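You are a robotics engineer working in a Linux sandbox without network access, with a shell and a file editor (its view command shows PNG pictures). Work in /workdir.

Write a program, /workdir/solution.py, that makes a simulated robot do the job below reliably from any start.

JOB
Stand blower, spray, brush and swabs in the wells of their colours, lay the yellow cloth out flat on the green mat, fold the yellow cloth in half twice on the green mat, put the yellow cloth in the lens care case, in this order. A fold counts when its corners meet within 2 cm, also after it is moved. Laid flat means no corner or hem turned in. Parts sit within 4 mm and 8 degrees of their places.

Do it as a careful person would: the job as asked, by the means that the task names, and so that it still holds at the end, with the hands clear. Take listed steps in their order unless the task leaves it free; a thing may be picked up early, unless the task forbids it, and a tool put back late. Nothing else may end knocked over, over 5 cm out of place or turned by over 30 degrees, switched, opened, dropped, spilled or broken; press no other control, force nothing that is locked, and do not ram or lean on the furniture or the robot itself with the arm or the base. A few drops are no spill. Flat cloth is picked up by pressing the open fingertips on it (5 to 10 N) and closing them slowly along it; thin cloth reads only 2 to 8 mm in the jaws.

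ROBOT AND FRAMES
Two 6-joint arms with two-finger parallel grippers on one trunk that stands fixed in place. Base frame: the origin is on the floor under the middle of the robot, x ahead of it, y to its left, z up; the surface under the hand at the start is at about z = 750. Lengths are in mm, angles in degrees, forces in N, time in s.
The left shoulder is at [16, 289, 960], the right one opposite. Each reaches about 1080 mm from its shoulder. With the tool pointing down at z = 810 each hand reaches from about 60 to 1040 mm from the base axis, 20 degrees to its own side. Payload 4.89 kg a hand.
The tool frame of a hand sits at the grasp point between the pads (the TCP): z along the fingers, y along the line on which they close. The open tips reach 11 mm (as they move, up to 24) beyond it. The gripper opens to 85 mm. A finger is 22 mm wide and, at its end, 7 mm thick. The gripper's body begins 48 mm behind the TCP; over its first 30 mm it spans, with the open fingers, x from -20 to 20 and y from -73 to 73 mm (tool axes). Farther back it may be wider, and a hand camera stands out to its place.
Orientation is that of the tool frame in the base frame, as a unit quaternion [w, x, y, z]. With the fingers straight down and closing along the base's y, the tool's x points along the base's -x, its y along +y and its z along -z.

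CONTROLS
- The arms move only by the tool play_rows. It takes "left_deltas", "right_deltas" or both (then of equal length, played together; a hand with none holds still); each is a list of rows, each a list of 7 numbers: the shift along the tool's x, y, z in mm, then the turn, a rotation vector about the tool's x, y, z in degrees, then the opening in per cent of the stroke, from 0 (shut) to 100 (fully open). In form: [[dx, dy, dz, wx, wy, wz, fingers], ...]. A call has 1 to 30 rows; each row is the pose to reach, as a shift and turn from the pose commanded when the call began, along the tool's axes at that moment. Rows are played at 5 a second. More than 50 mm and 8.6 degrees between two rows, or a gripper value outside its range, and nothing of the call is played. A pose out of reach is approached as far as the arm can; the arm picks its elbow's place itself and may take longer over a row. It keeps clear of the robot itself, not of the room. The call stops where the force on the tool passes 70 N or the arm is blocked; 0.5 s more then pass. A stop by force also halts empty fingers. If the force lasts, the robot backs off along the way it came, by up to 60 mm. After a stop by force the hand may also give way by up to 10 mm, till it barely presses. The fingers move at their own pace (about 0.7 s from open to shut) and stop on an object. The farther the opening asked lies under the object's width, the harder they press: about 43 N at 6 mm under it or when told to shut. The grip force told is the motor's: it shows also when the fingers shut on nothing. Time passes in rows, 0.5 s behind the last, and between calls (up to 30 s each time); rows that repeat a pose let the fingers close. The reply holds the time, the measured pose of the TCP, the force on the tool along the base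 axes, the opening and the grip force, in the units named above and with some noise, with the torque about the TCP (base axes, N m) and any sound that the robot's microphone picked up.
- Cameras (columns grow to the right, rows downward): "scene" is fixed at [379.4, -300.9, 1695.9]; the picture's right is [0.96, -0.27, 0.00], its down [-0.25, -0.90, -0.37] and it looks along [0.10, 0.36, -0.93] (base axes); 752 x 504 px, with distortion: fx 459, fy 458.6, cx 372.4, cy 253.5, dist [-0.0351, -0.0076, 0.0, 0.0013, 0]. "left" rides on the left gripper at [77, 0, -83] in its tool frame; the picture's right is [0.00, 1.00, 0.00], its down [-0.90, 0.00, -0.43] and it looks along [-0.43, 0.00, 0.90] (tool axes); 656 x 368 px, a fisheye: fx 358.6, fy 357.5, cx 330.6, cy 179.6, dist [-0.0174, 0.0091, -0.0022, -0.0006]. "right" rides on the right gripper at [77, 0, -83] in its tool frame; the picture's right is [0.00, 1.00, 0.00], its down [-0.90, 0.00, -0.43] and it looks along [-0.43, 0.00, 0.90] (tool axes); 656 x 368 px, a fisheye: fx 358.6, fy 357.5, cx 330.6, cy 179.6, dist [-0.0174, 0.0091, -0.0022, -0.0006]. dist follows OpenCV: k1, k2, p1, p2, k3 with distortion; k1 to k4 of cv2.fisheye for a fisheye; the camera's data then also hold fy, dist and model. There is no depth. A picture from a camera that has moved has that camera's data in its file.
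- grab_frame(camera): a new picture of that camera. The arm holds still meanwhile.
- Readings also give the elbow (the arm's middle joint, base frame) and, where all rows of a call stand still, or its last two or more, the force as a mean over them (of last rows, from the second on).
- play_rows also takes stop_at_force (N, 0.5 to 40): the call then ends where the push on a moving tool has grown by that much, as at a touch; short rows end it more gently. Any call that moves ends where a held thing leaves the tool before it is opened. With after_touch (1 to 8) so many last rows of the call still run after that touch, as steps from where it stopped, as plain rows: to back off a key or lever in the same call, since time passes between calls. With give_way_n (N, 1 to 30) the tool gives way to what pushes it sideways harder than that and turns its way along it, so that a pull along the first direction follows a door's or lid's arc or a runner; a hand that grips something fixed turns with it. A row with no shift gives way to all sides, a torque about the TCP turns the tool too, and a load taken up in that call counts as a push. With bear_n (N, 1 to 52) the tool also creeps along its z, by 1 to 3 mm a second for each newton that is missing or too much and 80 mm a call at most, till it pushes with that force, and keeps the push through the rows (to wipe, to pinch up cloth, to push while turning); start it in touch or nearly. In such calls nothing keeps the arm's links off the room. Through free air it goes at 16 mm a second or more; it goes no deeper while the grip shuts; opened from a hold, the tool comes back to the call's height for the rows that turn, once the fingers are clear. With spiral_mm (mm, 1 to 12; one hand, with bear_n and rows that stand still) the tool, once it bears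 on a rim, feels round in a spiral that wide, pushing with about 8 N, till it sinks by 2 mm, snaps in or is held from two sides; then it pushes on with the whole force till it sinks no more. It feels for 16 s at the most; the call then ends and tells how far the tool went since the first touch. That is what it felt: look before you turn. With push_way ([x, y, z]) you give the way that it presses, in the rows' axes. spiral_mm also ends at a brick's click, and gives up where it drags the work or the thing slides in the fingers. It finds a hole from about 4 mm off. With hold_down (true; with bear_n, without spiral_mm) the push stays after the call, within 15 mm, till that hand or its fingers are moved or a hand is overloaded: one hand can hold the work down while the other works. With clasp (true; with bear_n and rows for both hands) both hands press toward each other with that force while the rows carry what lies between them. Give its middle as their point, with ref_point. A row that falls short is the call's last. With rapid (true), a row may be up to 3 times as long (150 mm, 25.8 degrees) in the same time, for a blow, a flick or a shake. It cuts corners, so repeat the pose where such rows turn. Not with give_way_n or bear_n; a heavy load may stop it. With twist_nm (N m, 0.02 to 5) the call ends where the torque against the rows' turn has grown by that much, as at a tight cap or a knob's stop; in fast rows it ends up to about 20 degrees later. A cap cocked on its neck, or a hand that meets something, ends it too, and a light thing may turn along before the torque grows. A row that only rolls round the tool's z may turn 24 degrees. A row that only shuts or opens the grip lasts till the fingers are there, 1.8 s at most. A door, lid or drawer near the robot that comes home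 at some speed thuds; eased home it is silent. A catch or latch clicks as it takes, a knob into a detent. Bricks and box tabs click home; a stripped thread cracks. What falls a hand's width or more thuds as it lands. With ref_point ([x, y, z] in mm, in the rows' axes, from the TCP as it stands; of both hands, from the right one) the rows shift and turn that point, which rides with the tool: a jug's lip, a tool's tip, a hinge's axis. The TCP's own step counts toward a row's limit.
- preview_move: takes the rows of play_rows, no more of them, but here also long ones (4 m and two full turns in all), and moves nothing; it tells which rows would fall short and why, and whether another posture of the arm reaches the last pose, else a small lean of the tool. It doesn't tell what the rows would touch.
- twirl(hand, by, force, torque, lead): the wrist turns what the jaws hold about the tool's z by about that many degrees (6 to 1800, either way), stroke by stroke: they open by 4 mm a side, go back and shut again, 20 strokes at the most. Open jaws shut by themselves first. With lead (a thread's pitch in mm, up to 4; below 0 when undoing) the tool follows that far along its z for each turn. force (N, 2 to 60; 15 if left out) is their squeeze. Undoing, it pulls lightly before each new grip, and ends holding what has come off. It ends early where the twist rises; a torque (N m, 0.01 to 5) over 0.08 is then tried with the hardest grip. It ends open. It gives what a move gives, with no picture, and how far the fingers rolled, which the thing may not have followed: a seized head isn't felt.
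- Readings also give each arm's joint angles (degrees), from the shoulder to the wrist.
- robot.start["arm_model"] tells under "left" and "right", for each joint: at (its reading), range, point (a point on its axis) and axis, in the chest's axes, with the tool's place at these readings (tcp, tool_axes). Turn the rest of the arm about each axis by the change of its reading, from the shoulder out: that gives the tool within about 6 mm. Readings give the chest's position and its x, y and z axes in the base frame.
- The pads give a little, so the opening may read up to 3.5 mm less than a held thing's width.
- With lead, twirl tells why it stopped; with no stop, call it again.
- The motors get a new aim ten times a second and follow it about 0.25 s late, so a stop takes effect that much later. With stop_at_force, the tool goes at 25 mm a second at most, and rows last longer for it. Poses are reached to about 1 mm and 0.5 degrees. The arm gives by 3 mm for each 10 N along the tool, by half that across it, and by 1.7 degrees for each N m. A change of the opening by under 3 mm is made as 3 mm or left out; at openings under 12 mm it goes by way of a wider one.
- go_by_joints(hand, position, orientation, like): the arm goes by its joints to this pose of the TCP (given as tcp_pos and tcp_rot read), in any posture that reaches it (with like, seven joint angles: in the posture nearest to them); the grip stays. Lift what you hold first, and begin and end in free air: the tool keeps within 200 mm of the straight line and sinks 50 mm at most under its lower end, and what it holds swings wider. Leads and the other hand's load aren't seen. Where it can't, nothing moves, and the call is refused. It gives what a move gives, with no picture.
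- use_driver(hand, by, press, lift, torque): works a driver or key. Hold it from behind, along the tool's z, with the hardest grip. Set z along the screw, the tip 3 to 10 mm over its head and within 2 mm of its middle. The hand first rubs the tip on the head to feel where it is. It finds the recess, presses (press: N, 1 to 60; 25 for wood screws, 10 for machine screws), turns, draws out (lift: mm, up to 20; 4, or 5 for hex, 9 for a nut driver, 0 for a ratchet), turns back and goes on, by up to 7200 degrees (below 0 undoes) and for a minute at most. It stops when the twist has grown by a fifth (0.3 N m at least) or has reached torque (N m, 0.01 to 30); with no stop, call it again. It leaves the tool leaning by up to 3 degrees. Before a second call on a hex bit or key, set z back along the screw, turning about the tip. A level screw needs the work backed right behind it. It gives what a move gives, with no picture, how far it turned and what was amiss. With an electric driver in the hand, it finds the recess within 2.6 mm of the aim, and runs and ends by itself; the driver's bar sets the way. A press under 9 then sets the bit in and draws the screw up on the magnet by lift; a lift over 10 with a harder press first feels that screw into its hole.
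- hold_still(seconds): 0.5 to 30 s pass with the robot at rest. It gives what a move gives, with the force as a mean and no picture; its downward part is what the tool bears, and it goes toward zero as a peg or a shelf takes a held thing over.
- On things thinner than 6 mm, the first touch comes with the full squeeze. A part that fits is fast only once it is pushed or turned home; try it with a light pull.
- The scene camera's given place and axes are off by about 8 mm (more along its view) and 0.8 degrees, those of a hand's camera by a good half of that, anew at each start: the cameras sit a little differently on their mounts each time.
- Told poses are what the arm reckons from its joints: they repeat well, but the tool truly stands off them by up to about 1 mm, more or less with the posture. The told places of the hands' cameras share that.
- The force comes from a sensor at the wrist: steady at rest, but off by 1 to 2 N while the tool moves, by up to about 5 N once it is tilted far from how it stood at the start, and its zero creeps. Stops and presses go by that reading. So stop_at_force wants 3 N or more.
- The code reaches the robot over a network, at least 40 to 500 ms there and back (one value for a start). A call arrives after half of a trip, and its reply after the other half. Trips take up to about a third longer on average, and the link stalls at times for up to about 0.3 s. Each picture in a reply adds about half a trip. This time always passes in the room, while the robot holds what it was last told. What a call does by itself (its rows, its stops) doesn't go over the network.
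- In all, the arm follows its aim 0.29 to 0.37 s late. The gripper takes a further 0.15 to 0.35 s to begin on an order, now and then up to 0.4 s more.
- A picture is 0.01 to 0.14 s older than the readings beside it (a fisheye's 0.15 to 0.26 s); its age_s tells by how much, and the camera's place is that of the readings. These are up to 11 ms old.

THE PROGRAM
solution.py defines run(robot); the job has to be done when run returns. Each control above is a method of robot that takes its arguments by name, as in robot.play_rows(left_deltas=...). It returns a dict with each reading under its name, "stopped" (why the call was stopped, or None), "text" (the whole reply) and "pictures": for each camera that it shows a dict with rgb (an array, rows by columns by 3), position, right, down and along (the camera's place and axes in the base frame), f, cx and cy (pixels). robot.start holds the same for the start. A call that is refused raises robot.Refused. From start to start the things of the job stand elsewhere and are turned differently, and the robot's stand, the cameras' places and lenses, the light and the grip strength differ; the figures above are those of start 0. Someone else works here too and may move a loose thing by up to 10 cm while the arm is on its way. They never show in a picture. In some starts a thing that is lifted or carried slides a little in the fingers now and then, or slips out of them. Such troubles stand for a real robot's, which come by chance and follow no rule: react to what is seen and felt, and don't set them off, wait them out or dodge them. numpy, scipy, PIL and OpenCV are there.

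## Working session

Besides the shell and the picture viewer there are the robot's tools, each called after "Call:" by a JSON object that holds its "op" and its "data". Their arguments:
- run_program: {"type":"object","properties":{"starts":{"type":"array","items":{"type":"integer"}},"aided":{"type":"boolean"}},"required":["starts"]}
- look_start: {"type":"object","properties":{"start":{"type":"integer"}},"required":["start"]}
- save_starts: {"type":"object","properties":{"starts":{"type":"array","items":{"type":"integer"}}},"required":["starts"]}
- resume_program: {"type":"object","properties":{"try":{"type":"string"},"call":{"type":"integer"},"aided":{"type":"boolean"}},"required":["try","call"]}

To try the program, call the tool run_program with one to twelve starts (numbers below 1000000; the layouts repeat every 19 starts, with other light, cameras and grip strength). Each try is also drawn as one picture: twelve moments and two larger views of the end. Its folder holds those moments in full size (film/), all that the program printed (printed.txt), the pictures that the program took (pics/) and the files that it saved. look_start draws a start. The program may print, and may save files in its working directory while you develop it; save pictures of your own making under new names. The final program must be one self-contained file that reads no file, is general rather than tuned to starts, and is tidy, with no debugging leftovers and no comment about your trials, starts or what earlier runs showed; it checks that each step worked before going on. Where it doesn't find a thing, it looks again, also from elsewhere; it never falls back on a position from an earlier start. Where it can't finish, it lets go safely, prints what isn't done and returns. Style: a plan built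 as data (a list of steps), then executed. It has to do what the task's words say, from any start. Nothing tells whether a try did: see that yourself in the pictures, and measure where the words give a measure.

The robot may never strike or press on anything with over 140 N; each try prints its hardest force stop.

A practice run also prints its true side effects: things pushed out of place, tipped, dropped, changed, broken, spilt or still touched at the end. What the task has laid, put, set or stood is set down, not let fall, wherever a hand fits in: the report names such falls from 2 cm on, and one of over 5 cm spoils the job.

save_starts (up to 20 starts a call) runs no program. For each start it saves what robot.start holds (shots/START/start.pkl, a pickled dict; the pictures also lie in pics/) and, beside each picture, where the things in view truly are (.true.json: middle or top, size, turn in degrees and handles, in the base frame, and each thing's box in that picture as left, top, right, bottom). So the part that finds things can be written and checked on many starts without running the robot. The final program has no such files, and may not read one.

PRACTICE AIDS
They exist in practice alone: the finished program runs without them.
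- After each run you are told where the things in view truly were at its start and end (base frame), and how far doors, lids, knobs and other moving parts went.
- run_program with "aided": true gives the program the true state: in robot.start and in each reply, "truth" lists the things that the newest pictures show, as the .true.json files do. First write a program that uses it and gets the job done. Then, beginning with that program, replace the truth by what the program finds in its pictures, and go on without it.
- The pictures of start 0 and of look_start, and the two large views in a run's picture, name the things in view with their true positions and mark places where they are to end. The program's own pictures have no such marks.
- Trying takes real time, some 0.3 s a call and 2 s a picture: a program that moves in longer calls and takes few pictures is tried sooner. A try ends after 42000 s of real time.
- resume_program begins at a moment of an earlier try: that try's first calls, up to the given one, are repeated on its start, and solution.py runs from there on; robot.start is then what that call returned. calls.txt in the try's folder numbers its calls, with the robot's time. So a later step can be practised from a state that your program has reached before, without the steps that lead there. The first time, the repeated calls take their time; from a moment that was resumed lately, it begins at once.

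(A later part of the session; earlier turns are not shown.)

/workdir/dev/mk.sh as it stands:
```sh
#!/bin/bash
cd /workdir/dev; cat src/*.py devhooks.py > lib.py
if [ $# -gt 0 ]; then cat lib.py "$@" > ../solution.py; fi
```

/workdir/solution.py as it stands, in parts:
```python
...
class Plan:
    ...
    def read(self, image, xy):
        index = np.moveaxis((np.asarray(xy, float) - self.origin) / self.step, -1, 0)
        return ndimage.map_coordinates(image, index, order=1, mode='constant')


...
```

```bash
cd /workdir; cat dev/src/50_cloth.py
```

```text
# ---------------------------------------------------------------- handling cloth

TABLE_EDGE = MAT_SIZE[0] / 2 + 6     # from the middle of the mat
HOME_Y = -14.0
# The way of the fingertips, ahead and up in shares of the hanging length, on which cloth lies down without a kink.
TRAIL = np.array([(0, 1), (0.3, 0.87), (0.5, 0.74), (0.77, 0.5), (0.95, 0.26), (1.03, 0.1)])


class Spoiled(Exception):
    """The cloth is out of shape and has to be laid out anew."""


def cloth_home(bench):
    return bench.on_mat(0, HOME_Y)


def search_cloth(bench):
    """Roughly where the cloth is, from views of the whole work place."""
    plans = [Plan(view, bench.mat.middle, 650, TABLE_Z + 10, 5.0) for view in bench.overview()]
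    patch = largest_patch(np.any([is_colour(p.rgb, 'yellow') & p.seen for p in plans], axis=0))
    if patch.sum() < 120:
        raise Trouble('the yellow cloth is not in sight')
    return plans[0].xy[patch].mean(axis=0)


def see_cloth(bench, near):
    """The cloth from above: with both hands' cameras where both arms reach, else with the nearer one."""
    rig = bench.rig
    for attempt, height in enumerate((1200, 1320, 1250, 1350)):
        near = search_cloth(bench) if attempt == 2 else near
        poses = {hand: camera_over(near + [0, OUTWARD[hand] * 130], height, 0.0, 0.3 * (height - TABLE_Z)) for hand in HANDS}
        if all(rig.reaches(hand, pose) for hand, pose in poses.items()) and norm(near - bench.mat.middle) < 170:
            rig.move({hand: rig.over(hand, pose, CLEAR_Z) for hand, pose in poses.items()}, hold=2)
            views = [rig.view(hand) for hand in HANDS]
        else:
            hand = HANDS[int(near[1] < 0)]
            bench.park(other(hand))
            views = [bench.look_at(hand, near, height)]
        level = CASE_FLOOR_Z if in_case(bench, near) else MAT_Z
        cloth = find_cloth(views, near, level)
        if cloth:
            bench.cloth = cloth
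            note_cloth(cloth)
            return cloth
        part = find_cloth(views[:1], near, level, whole=False)
        near = part.middle if part else near
    raise Trouble('the yellow cloth cannot be seen as a whole')


def touch_down(rig, grips, force, level=MAT_Z):
    """Presses open fingertips on the cloth."""
    def above(rise):
        return {hand: grip._replace(pos=at(grip.pos, level + tip_reach(grip.gap) + rise)) for hand, grip in grips.items()}

    height = min(CLEAR_Z, *(rig.aim[hand].pos[2] for hand in grips))
    rig.move({hand: rig.over(hand, pose, height) for hand, pose in above(45).items()})
    rig.move({hand: [pose] for hand, pose in above(7).items()}, step=20, hold=1)
    rig.move({hand: [rig.aim[hand]] for hand in grips}, hold=5, bear_n=force)


def shut_on_cloth(rig, hands, force, shut=0.0):
    """Shuts the pressing fingers slowly and lifts them a little; True if each hand has cloth."""
    try:
        rig.move({hand: [rig.changed(hand, gap=max(rig.aim[hand].gap * k / 4, shut)) for k in (3, 2, 1, 0)] for hand in hands},
                 bear_n=force)
        pressed = [rig.width(hand) for hand in hands]
        rig.move({hand: [rig.changed(hand, 14)] for hand in hands}, hold=2)
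    except Slipped:
        return False
    note('PINCH', pressed, [rig.width(hand) for hand in hands])
    return all(rig.pinches(hand) for hand in hands)


def pinch(rig, grips, level=MAT_Z):
    touch_down(rig, grips, 7, level)
    if shut_on_cloth(rig, grips, 7):
        return True
    release(rig, grips, 40, level)
    return False


def release(rig, hands, gap, level=MAT_Z, height=3):
    """Lets cloth go with the fingertips at a small height over it, and rises."""
    rig.move({hand: [rig.changed(hand, pos=at(rig.aim[hand].pos, level + 24 + height))] for hand in hands}, step=15)
    rig.move({hand: [rig.changed(hand, gap=gap)] for hand in hands}, hold=2)
    rig.move({hand: [rig.changed(hand, 25), rig.changed(hand, 70)] for hand in hands}, step=25)


def tips_at(pose, xy, z, lean=(0.0, 0.0)):
    """A pose changed so that its fingertips, leaning, are at a place."""
    pose = pose._replace(lean=np.asarray(lean, float))
    return pose._replace(pos=at(xy, z) - tip_reach(pose.gap) * rotation(pose).apply([0, 0, 1]))


def tip_of(pose):
    return pose.pos + tip_reach(pose.gap) * rotation(pose).apply([0, 0, 1])


def give_up_hold(bench):
    """After a slip or a stop: lays on the mat what a hand still holds, and clears the hands."""
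    rig = bench.rig
    for hand in HANDS:
        rig.sync(hand)
    holders = [hand for hand in HANDS if rig.pinches(hand)][:1]
    with contextlib.suppress(Slipped, Blocked):
        for hand in holders:
            free = other(hand)
            rig.go(free, rig.changed(free, gap=30.0), hold=2)
            rig.go(free, rig.changed(free, pos=rig.aim[free].pos + [0, OUTWARD[free] * 60, 30]), step=20)
            bench.park(free)
            over_mat = rig.changed(hand, pos=at(bench.on_mat(-60, 0), 1030), lean=(0.0, 0.0))
            rig.go(hand, *rig.over(hand, over_mat, 1030), over_mat._replace(pos=at(bench.on_mat(70, 0), 800)), step=30)
            release(rig, [hand], 40)
            return
    clear_hands(bench)


def together(*stations):
    """Paths for each hand from a row of poses for all of them."""
    return {hand: [station[hand] for station in stations] for hand in stations[0]}


# ---------------------------------------------------------------- laying the cloth flat

def free_grip(bench, xy, gap, *later):
    """A hand and a pose to pinch at a place, from which it also reaches some later places."""
    rig = bench.rig
    options = [(hand, Pose(at(xy, CLEAR_Z), yaw, gap)) for hand in HANDS for yaw in (0.0, 45.0, -45.0, 90.0, -90.0)]
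    options = [(hand, pose) for hand, pose in options
               if all(rig.reaches(hand, pose._replace(pos=at(p, CLEAR_Z))) for p in (xy, *later))]
    if not options:
        raise Trouble('the yellow cloth is out of reach')
    return max(options, key=lambda o: min(hand_clearance(bench, xy, o[1].yaw), 30) - 0.01 * abs(o[1].yaw)
               + 0.001 * OUTWARD[o[0]] * xy[1])


def inside_point(cloth, way, depth=22):
    """The place well inside the outline that lies farthest along a direction."""
    contour = cloth.outline.astype(np.float32)
    places = cloth.middle + grid((180, 4), (180, 4))
    depths = np.array([cv2.pointPolygonTest(contour, place, True) for place in places.tolist()])
    places = places[depths >= min(depth, depths.max())]
    return places[(places @ way).argmax()]


def tow(bench, cloth):
    """Draws the cloth by its leading end on to the middle of the mat."""
    rig = bench.rig
    shift = cloth_home(bench) - cloth.outline.mean(axis=0)
    xy = inside_point(cloth, shift)
    hand, grip = free_grip(bench, xy, 44.0, xy + shift)
    bench.park(other(hand))
    if not pinch(rig, {hand: grip}):
        return cloth.middle
    rig.go(hand, rig.changed(hand, pos=at(xy + shift * 0.1, 800)), rig.changed(hand, pos=at(xy + shift, 795)), step=20)
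    release(rig, [hand], 50)
    return cloth_home(bench)


def hang_out(bench, cloth, choice):
    """Lifts the cloth by one place so that it falls open, and trails it on to the mat."""
    rig = bench.rig
    boxed = in_case(bench, cloth.middle)
    corners = sorted(cloth.corners, key=trueness, reverse=True)
    if boxed or not corners:
        xy = inside_point(cloth, bench.case.middle - cloth.middle, 45)
    else:
        corner = corners[choice % len(corners)]
        xy = corner.tip + unit(corner.inward) * 22
    start, end = bench.on_mat(-20, -170), bench.on_mat(-20, 110)
    hand, grip = free_grip(bench, xy, 36.0, start, end)
    bench.park(other(hand))
    if not pinch(rig, {hand: grip}, CASE_FLOOR_Z if boxed else MAT_Z):
        return cloth.middle
    stations = [(xy, 1130), (start, 1130), (start, 1080), (end, 800)]
    rig.go(hand, *[rig.changed(hand, pos=at(*station)) for station in stations], step=25)
    release(rig, [hand], 42)
    return cloth_home(bench)


def trueness(corner):
    """How likely a pointed place is one of the cloth's own corners, not the end of a fold."""
    return np.exp(-((corner.angle - 85) / 45) ** 2) / (1 + max(corner.rise - 0.5, 0) / 3)


def hem_grips(bench, first, second, lay):
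    """Grips on the two ends of a hem that will lead along the heading `lay`, and the turn that this takes."""
    outward = heading(second.tip - first.tip) - 90
    turn = wrap(lay - outward)
    ends = dict(zip(HANDS, (second, first) if unit(lay)[0] > 0 else (first, second)))
    grips = {}
    for hand, corner in ends.items():
        square = outward + (135 if corner is first else -135)
        skew = np.clip(wrap(corner.inward - square), -22, 22)
        depth = 21 if corner.angle > 65 else 30
        grips[hand] = Pose(at(corner.tip + unit(corner.inward) * depth, CLEAR_Z),
                           bench.mat.angle - 90 * OUTWARD[hand] - turn + skew, 34.0)
    apart = norm(grips['left'].pos - grips['right'].pos)
    fits = abs(turn) < 115 and apart > 115 and all(bench.rig.reaches(hand, grip) for hand, grip in grips.items())
    return (grips, turn) if fits else None


def best_hem(bench, cloth, tried):
    """The grips, turn and laying direction for the two corners that most likely end one hem."""
    options = []
    for first, second in itertools.permutations(cloth.corners, 2):
        chord = second.tip - first.tip
        if norm(chord) > CLOTH_SIDE + 14:
            continue
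        beyond = cloth.outline.take(first.index + np.arange((second.index - first.index) % len(cloth.outline)), axis=0, mode='wrap')
        skews = [wrap(first.inward - heading(chord) - 45), wrap(second.inward - heading(chord) - 135)]
        merit = (trueness(first) + trueness(second) + ramp(norm(chord), 150, 240) + ramp(norm(chord), 228, 240) / 2
                 - 4 * max(area_of(beyond), 0) / cloth.area - np.abs(skews).sum() / 120
                 - sum(norm(first.tip - a) + norm(second.tip - b) < 70 for a, b in tried))
        for way, cost in ((0, 0.0), (180, -0.6 if is_spread(cloth) and V['flat'] != 'S' else 0.25)):
            lay = bench.mat.angle + way
            if found := hem_grips(bench, first, second, lay):
                options.append((merit - cost - abs(found[1]) / 600, *found, lay, (first.tip, second.tip)))
    note('hems', [(round(float(o[0]), 2), int(o[2]), int(o[3]), np.int32(o[4]).tolist()) for o in sorted(options, key=lambda o: -o[0])[:4]])
    return max(options, key=lambda option: option[0], default=None)


def spread(bench, grips, turn, lay):
    """Lifts the pinched hem, draws it taut and trails the cloth out over the mat, a little too far."""
    rig = bench.rig
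    home, way = cloth_home(bench), unit(lay)
    begin = {hand: rig.aim[hand] for hand in HANDS}
    middle, span = (begin['left'].pos + begin['right'].pos)[:2] / 2, norm(begin['left'].pos - begin['right'].pos)
    across = bench.mat.angle + 90

    def holding(xy, z, apart, share=1.0):
        side = unit(across - turn * (1 - share)) * apart / 2
        return {hand: Pose(at(xy + OUTWARD[hand] * side, z),
                           share * (across - 90 - 90 * OUTWARD[hand]) + (1 - share) * begin[hand].yaw, 0.0) for hand in HANDS}

    hanging, slack = home - way * 60, np.clip(span - 8, 150, 195)
    rig.move(together(*[holding(middle + (hanging - middle) * k, 830 + 240 * k, span + (slack - span) * k, k)
                        for k in np.linspace(0, 1, 7)]), step=35, hold=1)
    rig.move(together(holding(hanging, 1070, 330)), step=4, stop_at_force=3)
    span = norm(rig.pos('left') - rig.pos('right')) - 3
    note('TAUT', span, rig.width('left'), rig.width('right'), 'lay', lay)
    if not all(rig.pinches(hand) for hand in HANDS):
        raise Slipped('the yellow cloth')
    end = home + way * 118
    if way[0] > 0:
        back = home - way * (TABLE_EDGE + 19)
        stations = [(hanging, 1070), (back, 1060), (back, 830), (back + way * 40, 800), (end - way * 30, 797)]
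    else:
        back = home - way * 125
        while not all(rig.reaches(hand, pose) for hand, pose in holding(back, 1030, span).items()):
            back = back + way * 10
        stations = [(back, 1030), *[(back + way * ahead, MAT_Z + 24 + rise) for ahead, rise in TRAIL[:-1] * 212]]
        if V['flat'] == 'B':
            end = home + way * (TABLE_EDGE + 10)
    rig.move(together(*[holding(xy, z, span) for xy, z in stations], holding(end, 788, span)), step=25)
    release(rig, HANDS, 44, height=10)
    bench.ridge = int(np.sign(way[0]))


def smooth(bench, cloth):
    """Draws the cloth to the middle of the mat, away from the hem that was held, so that the ridge there is pulled flat.

    Of each hand one fingertip presses on the cloth by a leading corner, and the other is beyond the hem.
    """
    rig, lead = bench.rig, -bench.ridge
    gap, end_gap = (76.0, 44.0) if V['draw'] == 'close' else (56.0, 56.0)
    grips, ends = {}, {}
    for hand in HANDS:
        corner = corner_of(cloth, lead, OUTWARD[hand])
        shift = bench.on_mat(lead * 132, OUTWARD[hand] * CLOTH_SIDE / 2 + HOME_Y) - corner
        shift[1] = np.clip(shift[1], -abs(shift[0]) / 2, abs(shift[0]) / 2)
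        place = corner - turned([lead * (38 - gap / 2), OUTWARD[hand] * 26], cloth.angle)
        grips[hand] = Pose(at(place, CLEAR_Z), cloth.angle - 90 * OUTWARD[hand], gap)
        ends[hand] = place + shift - unit(cloth.angle) * lead * (gap - end_gap) / 2
        note('DRAW', hand, corner, shift)
    touch_down(rig, grips, 7)
    rig.move({hand: [rig.changed(hand, pos=at(ends[hand], rig.aim[hand].pos[2]), gap=end_gap)] for hand in HANDS},
             step=4 if V['draw'] == 'fast' else 1.5, hold=1, bear_n=7)
    rig.move({hand: [rig.changed(hand, 45)] for hand in HANDS}, step=20)


def is_spread(cloth):
    tips = np.array([c.tip for c in cloth.corners if abs(c.angle - 90) < 28]).reshape(-1, 2)
    return len(tips) >= 3 and cloth.size.min() > 205 and cloth.size.max() < 270 and cloth.area > 0.8 * CLOTH_SIDE ** 2


def overhang(bench, xy):
    """How far places are beyond the table's front edge."""
    return -TABLE_EDGE - turned(xy - bench.mat.middle, -bench.mat.angle)[..., 0]


def is_on_mat(bench, cloth):
    return box_distance(cloth.outline, bench.mat.middle, MAT_SIZE, bench.mat.angle).max() < 2


def lay_flat(bench):
    near = bench.cloth.middle if bench.cloth else bench.heap.mean(axis=0) if len(bench.heap) else search_cloth(bench)
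    tried, stale, widest, draws = [], 0, 0.0, 0
    for attempt in range(ROUNDS):
        cloth = see_cloth(bench, near)
        square = is_spread(cloth) and abs(cloth.angle - bench.mat.angle) < 25
        short = 132 + (turned(cloth.outline - bench.mat.middle, -bench.mat.angle)[:, 0] * bench.ridge).min()
        to_smooth = square and draws > 0 and (short > 15 or not is_on_mat(bench, cloth)) and cloth.area > 0.83 * CLOTH_SIDE ** 2
        if is_flat(cloth, 0 if to_smooth else V['allow'] + attempt) and is_on_mat(bench, cloth):
            return
        stale, widest = (0, cloth.area) if cloth.area > 1.04 * widest else (stale + 1, widest)
< truncated lines 309-397 >
...head, rise) for ahead, rise in TRAIL[:-1] * length], holding(end, 11)),
                 step=12, hold=1)
    else:
        out = bench.on_mat(-TABLE_EDGE - 22, HOME_Y)
        rig.move(together(holding(out, 128, bench.mat.angle)), step=25, hold=2)
        rig.move(together(holding(out, 62, bench.mat.angle), holding(out + (end - out) * 0.35, 32, angle - 0.65 * slant), holding(end, 11)),
                 step=15, hold=1)
    spy(rig, 'left'); note('GAPS held1', gaps(ct('held1')))
    release(rig, HANDS, 30)
    strip = see_cloth(bench, (hems + end) / 2)
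    note('GAPS fold1', gaps(ct('fold1')), strip.size)
    if not is_strip(strip):
        raise Spoiled


def strip_corner(bench, slant, over):
    """Where the left corners of a slanted strip are when they are a length beyond the table's edge."""
    return bench.on_mat(-TABLE_EDGE - over, HOME_Y + turned([-CLOTH_SIDE / 4, CLOTH_SIDE / 2], slant)[1])


def turns_over(bench, spot, angle, lean):
    """Whether the left arm, leaning, can turn over the end of a strip from a spot at the table's edge."""
    arch = [tips_at(Pose(None, angle + 90 - turn, 0.0), spot + unit(angle - 90) * 212 * turn / 180,
                    MAT_Z + 5 + 80 * unit(turn)[1], unit(angle) * lean) for turn in range(0, 181, 45)]
    return bench.rig.can_follow('left', [*bench.rig.over('left', backed(arch[0], 50), CLEAR_Z), *arch])


def fold_slant(bench):
    """The least slant of the strip at which the second fold is in reach."""
    slant = next((slant for slant in (V['slant'], 25)
                  if turns_over(bench, strip_corner(bench, slant, 0) - [0, 16], bench.mat.angle + slant, 42)), 30)
    note('SLANT', slant)
    return slant


def still_there(bench, poses):
    """Goes over some grips and looks whether the cloth's outline is where it was last seen."""
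    rig, cloth = bench.rig, bench.cloth
    rig.move({hand: rig.over(hand, pose, CLEAR_Z) for hand, pose in poses.items()}, hold=2)
    for hand, pose in poses.items():
        plan = Plan(rig.view(hand), pose.pos, 110, MAT_Z + 2, 2.0)
        inside = np.zeros(plan.seen.shape, np.uint8)
        cv2.fillPoly(inside, [np.int32((cloth.outline - plan.origin)[:, ::-1] / plan.step)], 1)
        differs = ndimage.binary_opening((is_colour(plan.rgb, 'yellow') != inside) & plan.seen, np.ones((7, 7)))
        note('differs', differs.sum() * 4)
        if differs.sum() * plan.step ** 2 > 600:
            return False
    return True


def push_out(bench, spot, over, angle, sides, gap):
    """Pushes folded cloth by its far fold till it lies at an angle with a spot of it beyond the table's edge.

    The fingers' sides push, with their tips on the mat; `sides` tells for each hand where along the fold.
    """
    rig, cloth = bench.rig, bench.cloth
    begin = heading(corner_of(cloth, -1, 1) - corner_of(cloth, -1, -1)) - 90
    contacts = np.array([edge_along(cloth, cloth.middle + unit(begin + 90) * side, unit(begin)) for side in sides.values()])
    goals = spot + turned(contacts - spot, angle - begin) - unit(bench.mat.angle) * (over - overhang(bench, spot))
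    goals -= unit(bench.mat.angle + 90) * ((goals - contacts).mean(axis=0) @ unit((angle + begin) / 2 + 90))
    starts = {hand: Pose(at(xy + unit(begin) * 23, CLEAR_Z), begin, gap) for hand, xy in zip(sides, contacts)}
    if not still_there(bench, starts):
        return
    touch_down(rig, starts, 2.5)
    rig.move({hand: [Pose(at(xy + unit(way) * 11, rig.pos(hand)[2] - 0.2), way, gap) for xy, way in ((contact, begin), (goal, angle))]
              for hand, contact, goal in zip(sides, contacts, goals)}, step=5, hold=1)
    spy(rig, list(sides)[0])
    rig.move({hand: [rig.changed(hand, pos=rig.aim[hand].pos + at(unit(angle) * back, rise)) for back, rise in ((7, 2), (12, 80))]
              for hand in sides}, step=20)


def take_by_faces(bench, hand, spot, inward, yaw, lean):
    """Takes all layers of cloth that stands out over the table's edge, one finger above and one below; True if it has them."""
    rig = bench.rig
    place = spot + inward * (overhang(bench, spot) + 3) / (inward @ unit(bench.mat.angle))
    shut = tips_at(Pose(None, yaw, 0.0), place, MAT_Z + 5, inward * lean)
    grip = shut._replace(gap=54.0)
    rig.go(hand, *rig.over(hand, backed(grip, 50), CLEAR_Z), hold=1)
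    f0 = rig.force(hand)
    rig.go(hand, grip, step=15, hold=2)
    spy(rig, hand); note('ATGRIP', rig.pos(hand) - grip.pos, rig.force(hand) - f0); ct('at grip')
    closing = [grip._replace(gap=gap) for gap in (42, 30, 18, 0)]
    if V['dig']:
        up = at(inward * unit(lean)[0], unit(lean)[1])
        raised = [shut._replace(pos=shut.pos + up * 11 + at(inward * ahead, 0), gap=22.0) for ahead in (-4, V['dig'] / 2, V['dig'])]
        shut = shut._replace(pos=shut.pos + at(inward * V['dig'], 2))
        closing = [closing[0], *raised, between(raised[-1], shut, 0.5), shut]
    rig.go(hand, *closing, hold=2)
    note('FACE', rig.width(hand), rig.pos(hand) - shut.pos, rig.force(hand) - f0); spy(rig, hand); ct('gripped')
    if rig.pinches(hand):
        return True
    rig.go(hand, shut._replace(gap=14.0), hold=2)
    rig.go(hand, grip, backed(grip, 50), step=15)
    return False


def take_fold(rig, hand, edge, outward, yaw):
    """Pinches a fold: one finger presses on the cloth inside it and the other sweeps in along the mat."""
    grip = Pose(at(edge - outward * 5, CLEAR_Z), yaw, 34.0)
    rig.go(hand, *rig.over(hand, grip, 960))
    touch_down(rig, {hand: grip}, 6)
    begin = rig.aim[hand]
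    rig.go(hand, *[begin._replace(pos=begin.pos - at(outward * (34 - max(gap, 2)) / 2, 0), gap=gap)
                   for gap in (*np.repeat([29, 24, 18, 13], 2), 2, 0)], bear_n=6)
    rig.go(hand, rig.changed(hand, 3), hold=1)
    note('HELPER', rig.width(hand)); spy(rig, hand); ct('helper')


def open_away(rig, hand, inward, gap, back):
    """Opens a leaning hand over the ground and draws its lower finger out from between the layers."""
    rig.go(hand, rig.changed(hand, gap=gap), hold=3)
    spy(rig, hand); ct('opened')
    rig.go(hand, *[rig.changed(hand, pos=rig.aim[hand].pos + at(-inward * out, rise))
                   for out, rise in ((back / 2, 1), (back, 12), (back + 5, 50))], step=10)
    rig.go(hand, rig.changed(hand, 70, lean=(0.0, 0.0)))


def fold_again(bench):
    """Pushes the strip's left corners over the table's edge, takes that end there and turns it over on to the right end."""
    rig = bench.rig
    slant, give = fold_slant(bench), None
    for _ in range(6):
        strip = bench.cloth
        if not is_strip(strip):
            raise Spoiled
        left, right = corner_of(strip, -1, 1), corner_of(strip, -1, -1)
        angle = heading(left - right) - 90
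        across, along = unit(angle), unit(angle - 90)
        spot = left + along * 15
        short = V['over'] - overhang(bench, spot)
        note('OVER', overhang(bench, spot), angle)
        if short > 3:
            give = 12 if give is None else min(give + short, 25)
            push_out(bench, spot, V['over'] + give, bench.mat.angle + slant, {'left': 92, 'right': -92}, 28.0)
        else:
            bench.park('right')
            lean = next((lean for lean in (50, 45, 40) if turns_over(bench, spot, angle, lean)), 35); note('LEAN', lean)
            if take_by_faces(bench, 'left', spot, across, angle + 90, lean):
                break
        see_cloth(bench, bench.on_mat(-80, 0)); note('GAPS pushed', gaps(ct('pushed')), bench.cloth.size)
    else:
        raise Spoiled
    hands = ['left']
    if V['lean2'] is not None:
        take_fold(rig, 'right', edge_along(strip, spot + across * 60, across), across, angle - 90)
        hands = HANDS
    begin = {hand: rig.aim[hand] for hand in HANDS}

    def arch(turn):
        cos, sin = unit(turn)
        shift, z = along * (norm(left - right) - 30) * (1 - cos) / 2, MAT_Z + 5 + 15 * turn / 180 + 72 * sin
        poses = {'left': tips_at(Pose(None, angle + 90 - turn, 0.0), tip_of(begin['left'])[:2] + shift, z, across * (lean + V['more'] * sin)),
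                 'right': tips_at(Pose(None, angle - 90 + turn, 0.0), tip_of(begin['right'])[:2] + shift - across * 14 * sin, z,
                                  -across * (V['lean2'] or 0) * unit(turn / 2)[1])}
        return {hand: poses[hand] for hand in hands}

    rig.move(together(*map(arch, (15, 30, 50, 70, 90))), step=15, hold=1); spy(rig, 'left'); rig.view('scene'); ct('arch')
    rig.move(together(*map(arch, (110, 130, 150, 165, 180))), step=12, hold=1); spy(rig, 'left'); note('GAPS down', gaps(ct('down')), [rig.width(h) for h in HANDS])
    if 'right' in hands:
        rig.go('right', rig.changed('right', gap=30.0), hold=2)
        rig.go('right', backed(rig.aim['right'], 40), rig.changed('right', pos=rig.aim['right'].pos + at(along * 130, 130), lean=(0.0, 0.0)), step=20)
        spy(rig, 'right'); ct('helper off')
    open_away(rig, 'left', across, V['open'], 25)
    packet = see_cloth(bench, box_corner(strip, 0, -0.5))
    note('GAPS fold2', gaps(ct('fold2')), packet.size)
    if not is_packet(packet):
        raise Spoiled
    bench.park('right')
    dab(bench, 'left', packet, right, MAT_Z)
    see_cloth(bench, packet.middle); note('GAPS dabbed', gaps(ct('dabbed')), bench.cloth.size)


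def dab(bench, hand, packet, near, level):
    """Presses down the packet's corner by a place."""
    rig = bench.rig
    tip = min((corner_of(packet, x, y) for x in (-1, 1) for y in (-1, 1)), key=lambda xy: norm(xy - near))
    place = tip + unit(heading(packet.middle - tip)) * 13
    yaw = max(rig.yaws(hand, place, packet.angle, 90), key=lambda yaw: min(hand_clearance(bench, place, yaw), 30))
    touch_down(rig, {hand: Pose(at(place, CLEAR_Z), yaw, 0.0)}, 4, level + 12)
    note('DAB', rig.pos(hand), rig.force(hand))
    rig.go(hand, rig.changed(hand, 50), step=20)


# ---------------------------------------------------------------- packing

# Balls round the gripper and its camera, in the tool's axes: x, y, z, radius.
HAND_BALLS = np.array([(0, 25, -10, 14), (0, -25, -10, 14), (0, 48, -58, 24), (0, -48, -58, 24),
                       (0, 0, -105, 48), (0, 0, -165, 48), (77, 0, -92, 32)], float)


def hand_room(bench, pose):
    """The room between a hand in any pose and the things that stand about."""
    balls = pose.pos + rotation(pose).apply(HAND_BALLS[:, :3])
    return min((np.min(np.hypot(np.maximum(norm(balls[:, :2] - place) - radius, 0), np.maximum(balls[:, 2] - top, 0)) - HAND_BALLS[:, 3])
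                for place, radius, top in obstacles(bench)), default=100.0)


def tray_path(bench, way, roll):
    """Poses that lower the hanging packet into the tray and trail it out there, the fingers pointing along a heading."""
    touch = on_case(bench.case, TRAY_MIDDLE) + unit(way) * 66 + unit(way - 90) * (CLOTH_SIDE / 4 - V['spot']) * (V['pack'] == 'A')
    length = 104 if V['pack'] == 'A' else 96
    return [tips_at(Pose(None, way + roll, 0.0), touch - unit(way) * back, CASE_FLOOR_Z + 2 + max(rise, 18), unit(way) * 35)
            for back, rise in ((0, 227), (0, length + 25), *(TRAIL * length + [0, 4]))]


def tray_way(bench, hand, rolls, liked):
    """The heading and the roll of the hand with which the packet is best laid in the tray."""
    options = []
    for way, roll in itertools.product(wrap(bench.case.angle + np.arange(0, 360, 90)), rolls):
        path = tray_path(bench, way, roll)
        if all(bench.rig.reaches(hand, pose) for pose in path):
            options.append((min(*(hand_room(bench, pose) for pose in path), 25) - 0.1 * abs(way - liked) - 0.01 * roll, way, roll))
    note('ways', np.round(options).tolist())
    if not options:
        raise Trouble('the lens care case is out of reach')
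    return max(options)[1:]


def pack(bench):
    """Takes all four layers of the packet and trails it into the tray."""
    rig, hand = bench.rig, 'left'
    bench.park(other(hand))
    locate_case(bench, hand)
    liked = 10 if V['pack'] == 'A' else -30
    _, roll = tray_way(bench, hand, (-90, 90) if V['pack'] == 'A' else (90,), liked)
    give = None
    for _ in range(6):
        packet = bench.cloth
        if not is_packet(packet):
            raise Spoiled
        bench.park(other(hand))
        angle = heading(corner_of(packet, -1, 1) - corner_of(packet, -1, -1)) - 90
        if V['pack'] == 'F':
            inward = unit(packet.angle - 90)
            take_fold(rig, hand, edge_along(packet, packet.middle, -inward), -inward, packet.angle - 90 + roll)
            if rig.pinches(hand):
                break
            release(rig, [hand], 40)
        else:
            inward = unit(angle)
            spot = edge_along(packet, corner_of(packet, -1, -1) + turned([30, V['spot']], angle), -inward)
            short = V['over2'] - overhang(bench, spot)
            note('OVER2', overhang(bench, spot), angle)
            if short > 4:
                give = 8 if give is None else min(give + short, 25)
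                push_out(bench, spot, V['over2'] + give, bench.mat.angle - 3, {hand: 0}, 64.0)
            elif take_by_faces(bench, hand, spot, inward, angle + roll, 45):
                break
        see_cloth(bench, packet.middle); note('GAPS pushed2', gaps(ct('pushed2')), bench.cloth.size)
    else:
        raise Spoiled
    begin, bench.busy = rig.aim[hand], hand
    lean = norm(np.array(begin.lean))
    rig.go(hand, *[tips_at(begin, tip_of(begin)[:2] + inward * ahead, MAT_Z + rise, inward * (lean + (35 - lean) * share))
                   for ahead, rise, share in ((0, 25, 0.2), (20, 65, 0.6), (60, 110, 1), (75, 140, 1), (75, 230, 1))], step=20, hold=2)
    spy(rig, hand); rig.view('scene'); note('GAPS hang', gaps(ct('hang')), rig.width(hand))
    way, _ = tray_way(bench, hand, [roll], liked)
    rig.go(hand, tray_path(bench, way, roll)[0], step=30, hold=2)
    bench.case = find_case([rig.view(hand), rig.view('scene')], bench.case.middle, 130) or bench.case
    way, _ = tray_way(bench, hand, [roll], liked)
    path = tray_path(bench, way, roll)
    rig.go(hand, *path[:2], step=20, hold=3); spy(rig, hand); ct('over tray')
    rig.go(hand, *path[2:], step=12, hold=1); spy(rig, hand); note('GAPS laid', gaps(ct('laid')), rig.force(hand))
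    bench.busy = None
    open_away(rig, hand, unit(way), 30.0, 14)
    check_packed(bench)
    stack = on_case(bench.case, TRAY_MIDDLE) + turned([-60, -60] if V['pack'] == 'A' else [60, -60], way)
    dab(bench, hand, bench.cloth, stack, CASE_FLOOR_Z + 2)
    check_packed(bench)


def check_packed(bench):
    bench.park('right')
    tray = on_case(bench.case, TRAY_MIDDLE)
    view = bench.look_at('left', tray, 1080)
    case = locate_case(bench, 'left', view)
    bench.cloth = packet = find_cloth([view], tray, CASE_FLOOR_Z) or see_cloth(bench, tray)
    note_cloth(packet); note('GAPS tray', gaps(ct('tray')), packet.size)
    if not is_packet(packet) or box_distance(packet.outline, on_case(case, TRAY_MIDDLE), TRAY_SIZE, case.angle).max() > 0:
        raise Spoiled
```

```bash
cd /workdir; cat dev/src/90_main.py; cat dev/devhooks.py
```

```text
# ---------------------------------------------------------------- the plan

# again: the step to go back to when this one finds the cloth out of shape.
Step = namedtuple('Step', 'name action again', defaults=[None])
MAKE_ROOM = 'make room on the mat'
PLAN = [
    Step('look over the table', survey),
    *[Step(f'stand the {item.name} in its well', functools.partial(stand_item, item=item)) for item in ITEMS],
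    Step(MAKE_ROOM, make_room),
    Step('check the items before the cloth', check_items),
    Step('lay the cloth out flat', lay_flat, MAKE_ROOM),
    Step('fold the cloth in half', fold_once, MAKE_ROOM),
    Step('fold the cloth in half again', fold_again, MAKE_ROOM),
    Step('put the cloth in the case', pack, MAKE_ROOM),
    Step('put the case back in its place', case_back),
    Step('check the items', check_items),
    Step('check the cloth', check_packed, MAKE_ROOM),
]
SETBACKS = 4


def execute(bench, plan):
    """Does the steps in their order and tells the names of those that are not done."""
    names = [step.name for step in plan]
    index, setbacks = 0, 0
    while index < len(plan):
        step = plan[index]
        try:
            step.action(bench)
            note('DONE', step.name); save_state(bench, str(index))
            index += 1
        except (Spoiled, Slipped, Blocked) as mishap:
            note('SETBACK', step.name, repr(mishap), traceback.format_exc()[-400:])
            if not isinstance(mishap, Spoiled):
                give_up_hold(bench)
            setbacks += 1
            if setbacks > SETBACKS:
                break
            index = names.index(step.again or step.name)
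        except (Trouble, bench.rig.robot.Refused) as trouble:
            print(f'Cannot {step.name}: {trouble}')
            break
    return names[index:]


def run(robot):
    bench = Bench(robot)
    undone = execute(bench, PLAN)
    with contextlib.suppress(Trouble, Slipped, Blocked, robot.Refused):
        if undone:
            give_up_hold(bench)
            case_back(bench)
        bench.park(*HANDS)
    print('Not done: ' + '; '.join(undone) if undone else 'The job is done.')


# ---- dev hooks
import os, pickle, time, traceback
np.set_printoptions(precision=2, suppress=True, linewidth=250, legacy='1.25')
T0 = time.time()
DEV = {'calls': 0, 't': 0, 'log': None, 'truth': None}
def note(*a):
    if DEV['log']: print(f"[{DEV['calls']} {DEV['t']:.1f}|{time.time()-T0:.0f}]", *[round(float(x), 2) if isinstance(x, (float, np.floating)) else x for x in a], file=DEV['log'], flush=True)
class Spy:
    def __init__(s, r): s.r = r; s.start = r.start; s.Refused = r.Refused; DEV['log'] = open('log.txt', 'w'); DEV['truth'] = r.start.get('truth')
    def __getattr__(s, n):
        def f(**k):
            rep = getattr(s.r, n)(**k); DEV['calls'] += 1; DEV['t'] = rep.get('time_s', DEV['t'])
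            if 'truth' in rep: DEV['truth'] = rep['truth']
            return rep
        return f
_view = Rig.view
def _spyview(s, camera):
    v = _view(s, camera); note('view', camera)
    pickle.dump({'pic': dict(v.picture), 'mount': s.mounts.get(camera), 'gap': s.width(camera) if camera in HANDS else 85., 'aim': {h: tuple(s.aim[h]) for h in HANDS}, 'truth': DEV['truth']}, open(f"v{DEV['calls']:03d}_{camera}.pkl", 'wb'))
    return v
Rig.view = _spyview
def truth(name, top=False):
    for t in DEV['truth'] or []:
        if t['name'] == name and ('top' in t) == top: return t
def ct(tag=''):
    t = truth('yellow cloth')
    if t is None: return None
    oc = np.array(t['own_corners']); note('TRUE', tag, oc.astype(int).tolist(), 'open', t['lies_open'], 'top', t['top_z'], 'sides', norm(oc - np.roll(oc, -1, 0)).round().tolist()); return oc
def save_state(b, tag):
    d = {k: v for k, v in b.__dict__.items() if k != 'rig'}
    d = {k: (('Spot', tuple(v)) if isinstance(v, Spot) else ('Cloth', tuple(v._replace(corners=[tuple(c) for c in v.corners]))) if isinstance(v, Cloth) else [i.name for i in v] if k == 'stood' else v) for k, v in d.items()}
    pickle.dump({'bench': d, 'mounts': b.rig.mounts, 'aim': {h: tuple(b.rig.aim[h]) for h in HANDS}, 'shoulder': b.rig.shoulder, 'readings': {k: v for k, v in b.rig.readings.items() if k != 'pictures'}}, open(f"state_{tag}.pkl", 'wb')); note('STATE', tag)
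def load_state(robot, path):
    d = pickle.load(open(path, 'rb')); r = robot.start
    robot.start = {**d['readings'], **r}
    b = Bench(robot)
    for k, v in d['bench'].items():
        setattr(b, k, Spot(*v[1]) if isinstance(v, tuple) and v[0] == 'Spot' else Cloth(*v[1])._replace(corners=[Corner(*c) for c in v[1][1]]) if isinstance(v, tuple) and v[0] == 'Cloth' else [i for i in ITEMS if i.name in v] if k == 'stood' else v)
    b.rig.mounts = d['mounts']; b.rig.aim = {h: Pose(*d['aim'][h]) for h in HANDS}
    return b
START = int(os.getcwd().split('start')[-1].split('_')[0]) if 'start' in os.getcwd() else -1
ROUNDS = 8
def note_cloth(c):
    oc = ct('seen')
    note('outline', 'area', c.area / CLOTH_SIDE**2, c.middle, c.size, c.angle, [(k.tip.astype(int).tolist(), int(k.angle), round(float(k.rise), 1), -1 if oc is None else int(norm(oc[:, :2] - k.tip).min())) for k in c.corners])
def spy(rig, h):
    aim = rig.aim[h]; rig.view(h); rig.aim[h] = aim
V = dict(flat='S', draw='slow', allow=2, fold1='arc', inside=18, slant=18, over=13, dig=0, lean2=30, more=0, open=24., pack='F', spot=42, over2=17)
def peek(b, tag):
    b.rig.view('scene'); return ct(tag)
def gaps(oc):
    if oc is None: return None
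    return [int(round(norm(oc[i] - oc[j]))) for i, j in itertools.combinations(range(4), 2)]
def inspect(b, spots, tag, level=MAT_Z):
    """spots: hand -> (xy, yaw)"""
    rig = b.rig
    for h in HANDS:
        if h not in spots: b.park(h)
    for back, height in ((110, 150), (45, 170)):
        rig.move({h: rig.over(h, camera_over(xy, level + height, yaw, back), 850) for h, (xy, yaw) in spots.items()}, hold=2)
        for h in spots: rig.view(h); note('INSPECT', tag, h, xy_list(spots[h][0]))
def xy_list(p): return [round(float(x), 1) for x in p]
```

```bash
cd /workdir; dev/mk.sh e18.py && python -c "import ast;ast.parse(open('solution.py').read())" && wc -l solution.py; sed -n 300,400p dev/src/50_cloth.py
```

```text
2400 solution.py
    tried, stale, widest, draws = [], 0, 0.0, 0
    for attempt in range(ROUNDS):
        cloth = see_cloth(bench, near)
        square = is_spread(cloth) and abs(cloth.angle - bench.mat.angle) < 25
        short = 132 + (turned(cloth.outline - bench.mat.middle, -bench.mat.angle)[:, 0] * bench.ridge).min()
        to_smooth = square and draws > 0 and (short > 15 or not is_on_mat(bench, cloth)) and cloth.area > 0.83 * CLOTH_SIDE ** 2
        if is_flat(cloth, 0 if to_smooth else V['allow'] + attempt) and is_on_mat(bench, cloth):
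            return
        stale, widest = (0, cloth.area) if cloth.area > 1.04 * widest else (stale + 1, widest)
        near = cloth_home(bench)
        try:
            if in_case(bench, cloth.middle):
                near = hang_out(bench, cloth, attempt)
            elif norm(cloth.outline.mean(axis=0) - near) > 110:
                near = tow(bench, cloth)
            elif to_smooth and (overhang(bench, cloth.outline).max() > -4 or V['flat'] == 'S' and is_flat(cloth, 8, 22)):
                draws, stale = draws - 1, stale - 1
                smooth(bench, cloth)
            elif (stale < 4 or is_spread(cloth)) and (hem := best_hem(bench, cloth, tried)):
                _, grips, turn, lay, ends = hem
                tried = tried[-1:] + [ends]
                if pinch(bench.rig, grips):
                    spread(bench, grips, turn, lay)
                    tried, draws = [], 2
                    if attempt > 4: V['flat'] = 'S'
            else:
                near, stale, widest = hang_out(bench, cloth, attempt), 0, 0.0
        except (Slipped, Blocked) as mishap:
            note('MISHAP', mishap)
            give_up_hold(bench)
    raise Trouble('the yellow cloth does not lie flat')


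# ---------------------------------------------------------------- folding

def box_corner(cloth, x, y):
    return cloth.middle + turned(cloth.size / 2 * [x, y], cloth.angle)


def corner_of(cloth, x, y):
    """The outline's corner by a corner of its rectangle."""
    corner = corner_near(cloth, box_corner(cloth, x, y), 22)
    return corner.tip if corner else box_corner(cloth, x, y)


def edge_along(cloth, start, way):
    """Where a line from a place inside the cloth crosses its outline."""
    offsets = cloth.outline - start
    ahead = offsets[(offsets @ way > 0) & (np.abs(cross(way, offsets)) < 9)] @ way
    if not len(ahead):
        raise Spoiled
    return start + way * np.median(ahead)


def is_strip(cloth):
    return (np.abs(cloth.size - [CLOTH_SIDE / 2, CLOTH_SIDE]) < [V.get('tol', 14), 16]).all() and cloth.area > 0.86 * cloth.size.prod()


def is_packet(cloth):
    return (np.abs(cloth.size - CLOTH_SIDE / 2) < V.get('tol', 24)).all() and cloth.area > 0.8 * cloth.size.prod()


def fold_once(bench):
    """Lifts the cloth by the middles of its side hems, so that it hangs in half, and lays it down, fold farthest.

    It is laid slanted, with its left corners near the table's edge, where the second fold begins.
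    """
    rig = bench.rig
    slant = fold_slant(bench)
    for gap in (40.0, 46.0, 52.0, 42.0):
        cloth = bench.cloth
        if not is_flat(cloth, 8, 22):
            raise Spoiled
        middles = {}
        for hand in HANDS:
            near, far = (corner_of(cloth, x, OUTWARD[hand]) for x in (-1, 1))
            middles[hand] = (near + far) / 2 + unit(cloth.angle) * bench.ridge * (CLOTH_SIDE - norm(far - near)) / 2
        angle = heading(middles['left'] - middles['right']) - 90
        grips = {hand: Pose(at(middles[hand] - unit(angle + 90) * OUTWARD[hand] * 16, CLEAR_Z), angle - 90 * OUTWARD[hand], gap)
                 for hand in HANDS}
        if still_there(bench, grips) and pinch(rig, grips):
            break
        see_cloth(bench, cloth.middle)
    else:
        raise Spoiled
    half, angle, length = norm(grips['left'].pos - grips['right'].pos) / 2, bench.mat.angle + slant, 106

    def holding(xy, rise, angle=angle):
        return {hand: Pose(at(xy + unit(angle + 90) * OUTWARD[hand] * half, MAT_Z + 24 + rise), angle - 90 * OUTWARD[hand], 0.0)
                for hand in HANDS}

    hems = strip_corner(bench, slant, -V['inside']) + unit(angle - 90) * CLOTH_SIDE / 2
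    end = hems + unit(angle) * length
    rig.move({hand: [rig.changed(hand, pos=at(rig.aim[hand].pos, CLEAR_Z))] for hand in HANDS}, step=25)
    if V['fold1'] == 'arc':
        touch = hems - unit(angle) * 8
        rig.move(together(holding(touch, 128)), step=25, hold=4)
        rig.move(together(*[holding(touch + unit(angle) * ahead, rise) for ahead, rise in TRAIL[:-1] * length], holding(end, 11)),
                 step=12, hold=1)
    else:
        out = bench.on_mat(-TABLE_EDGE - 22, HOME_Y)
```

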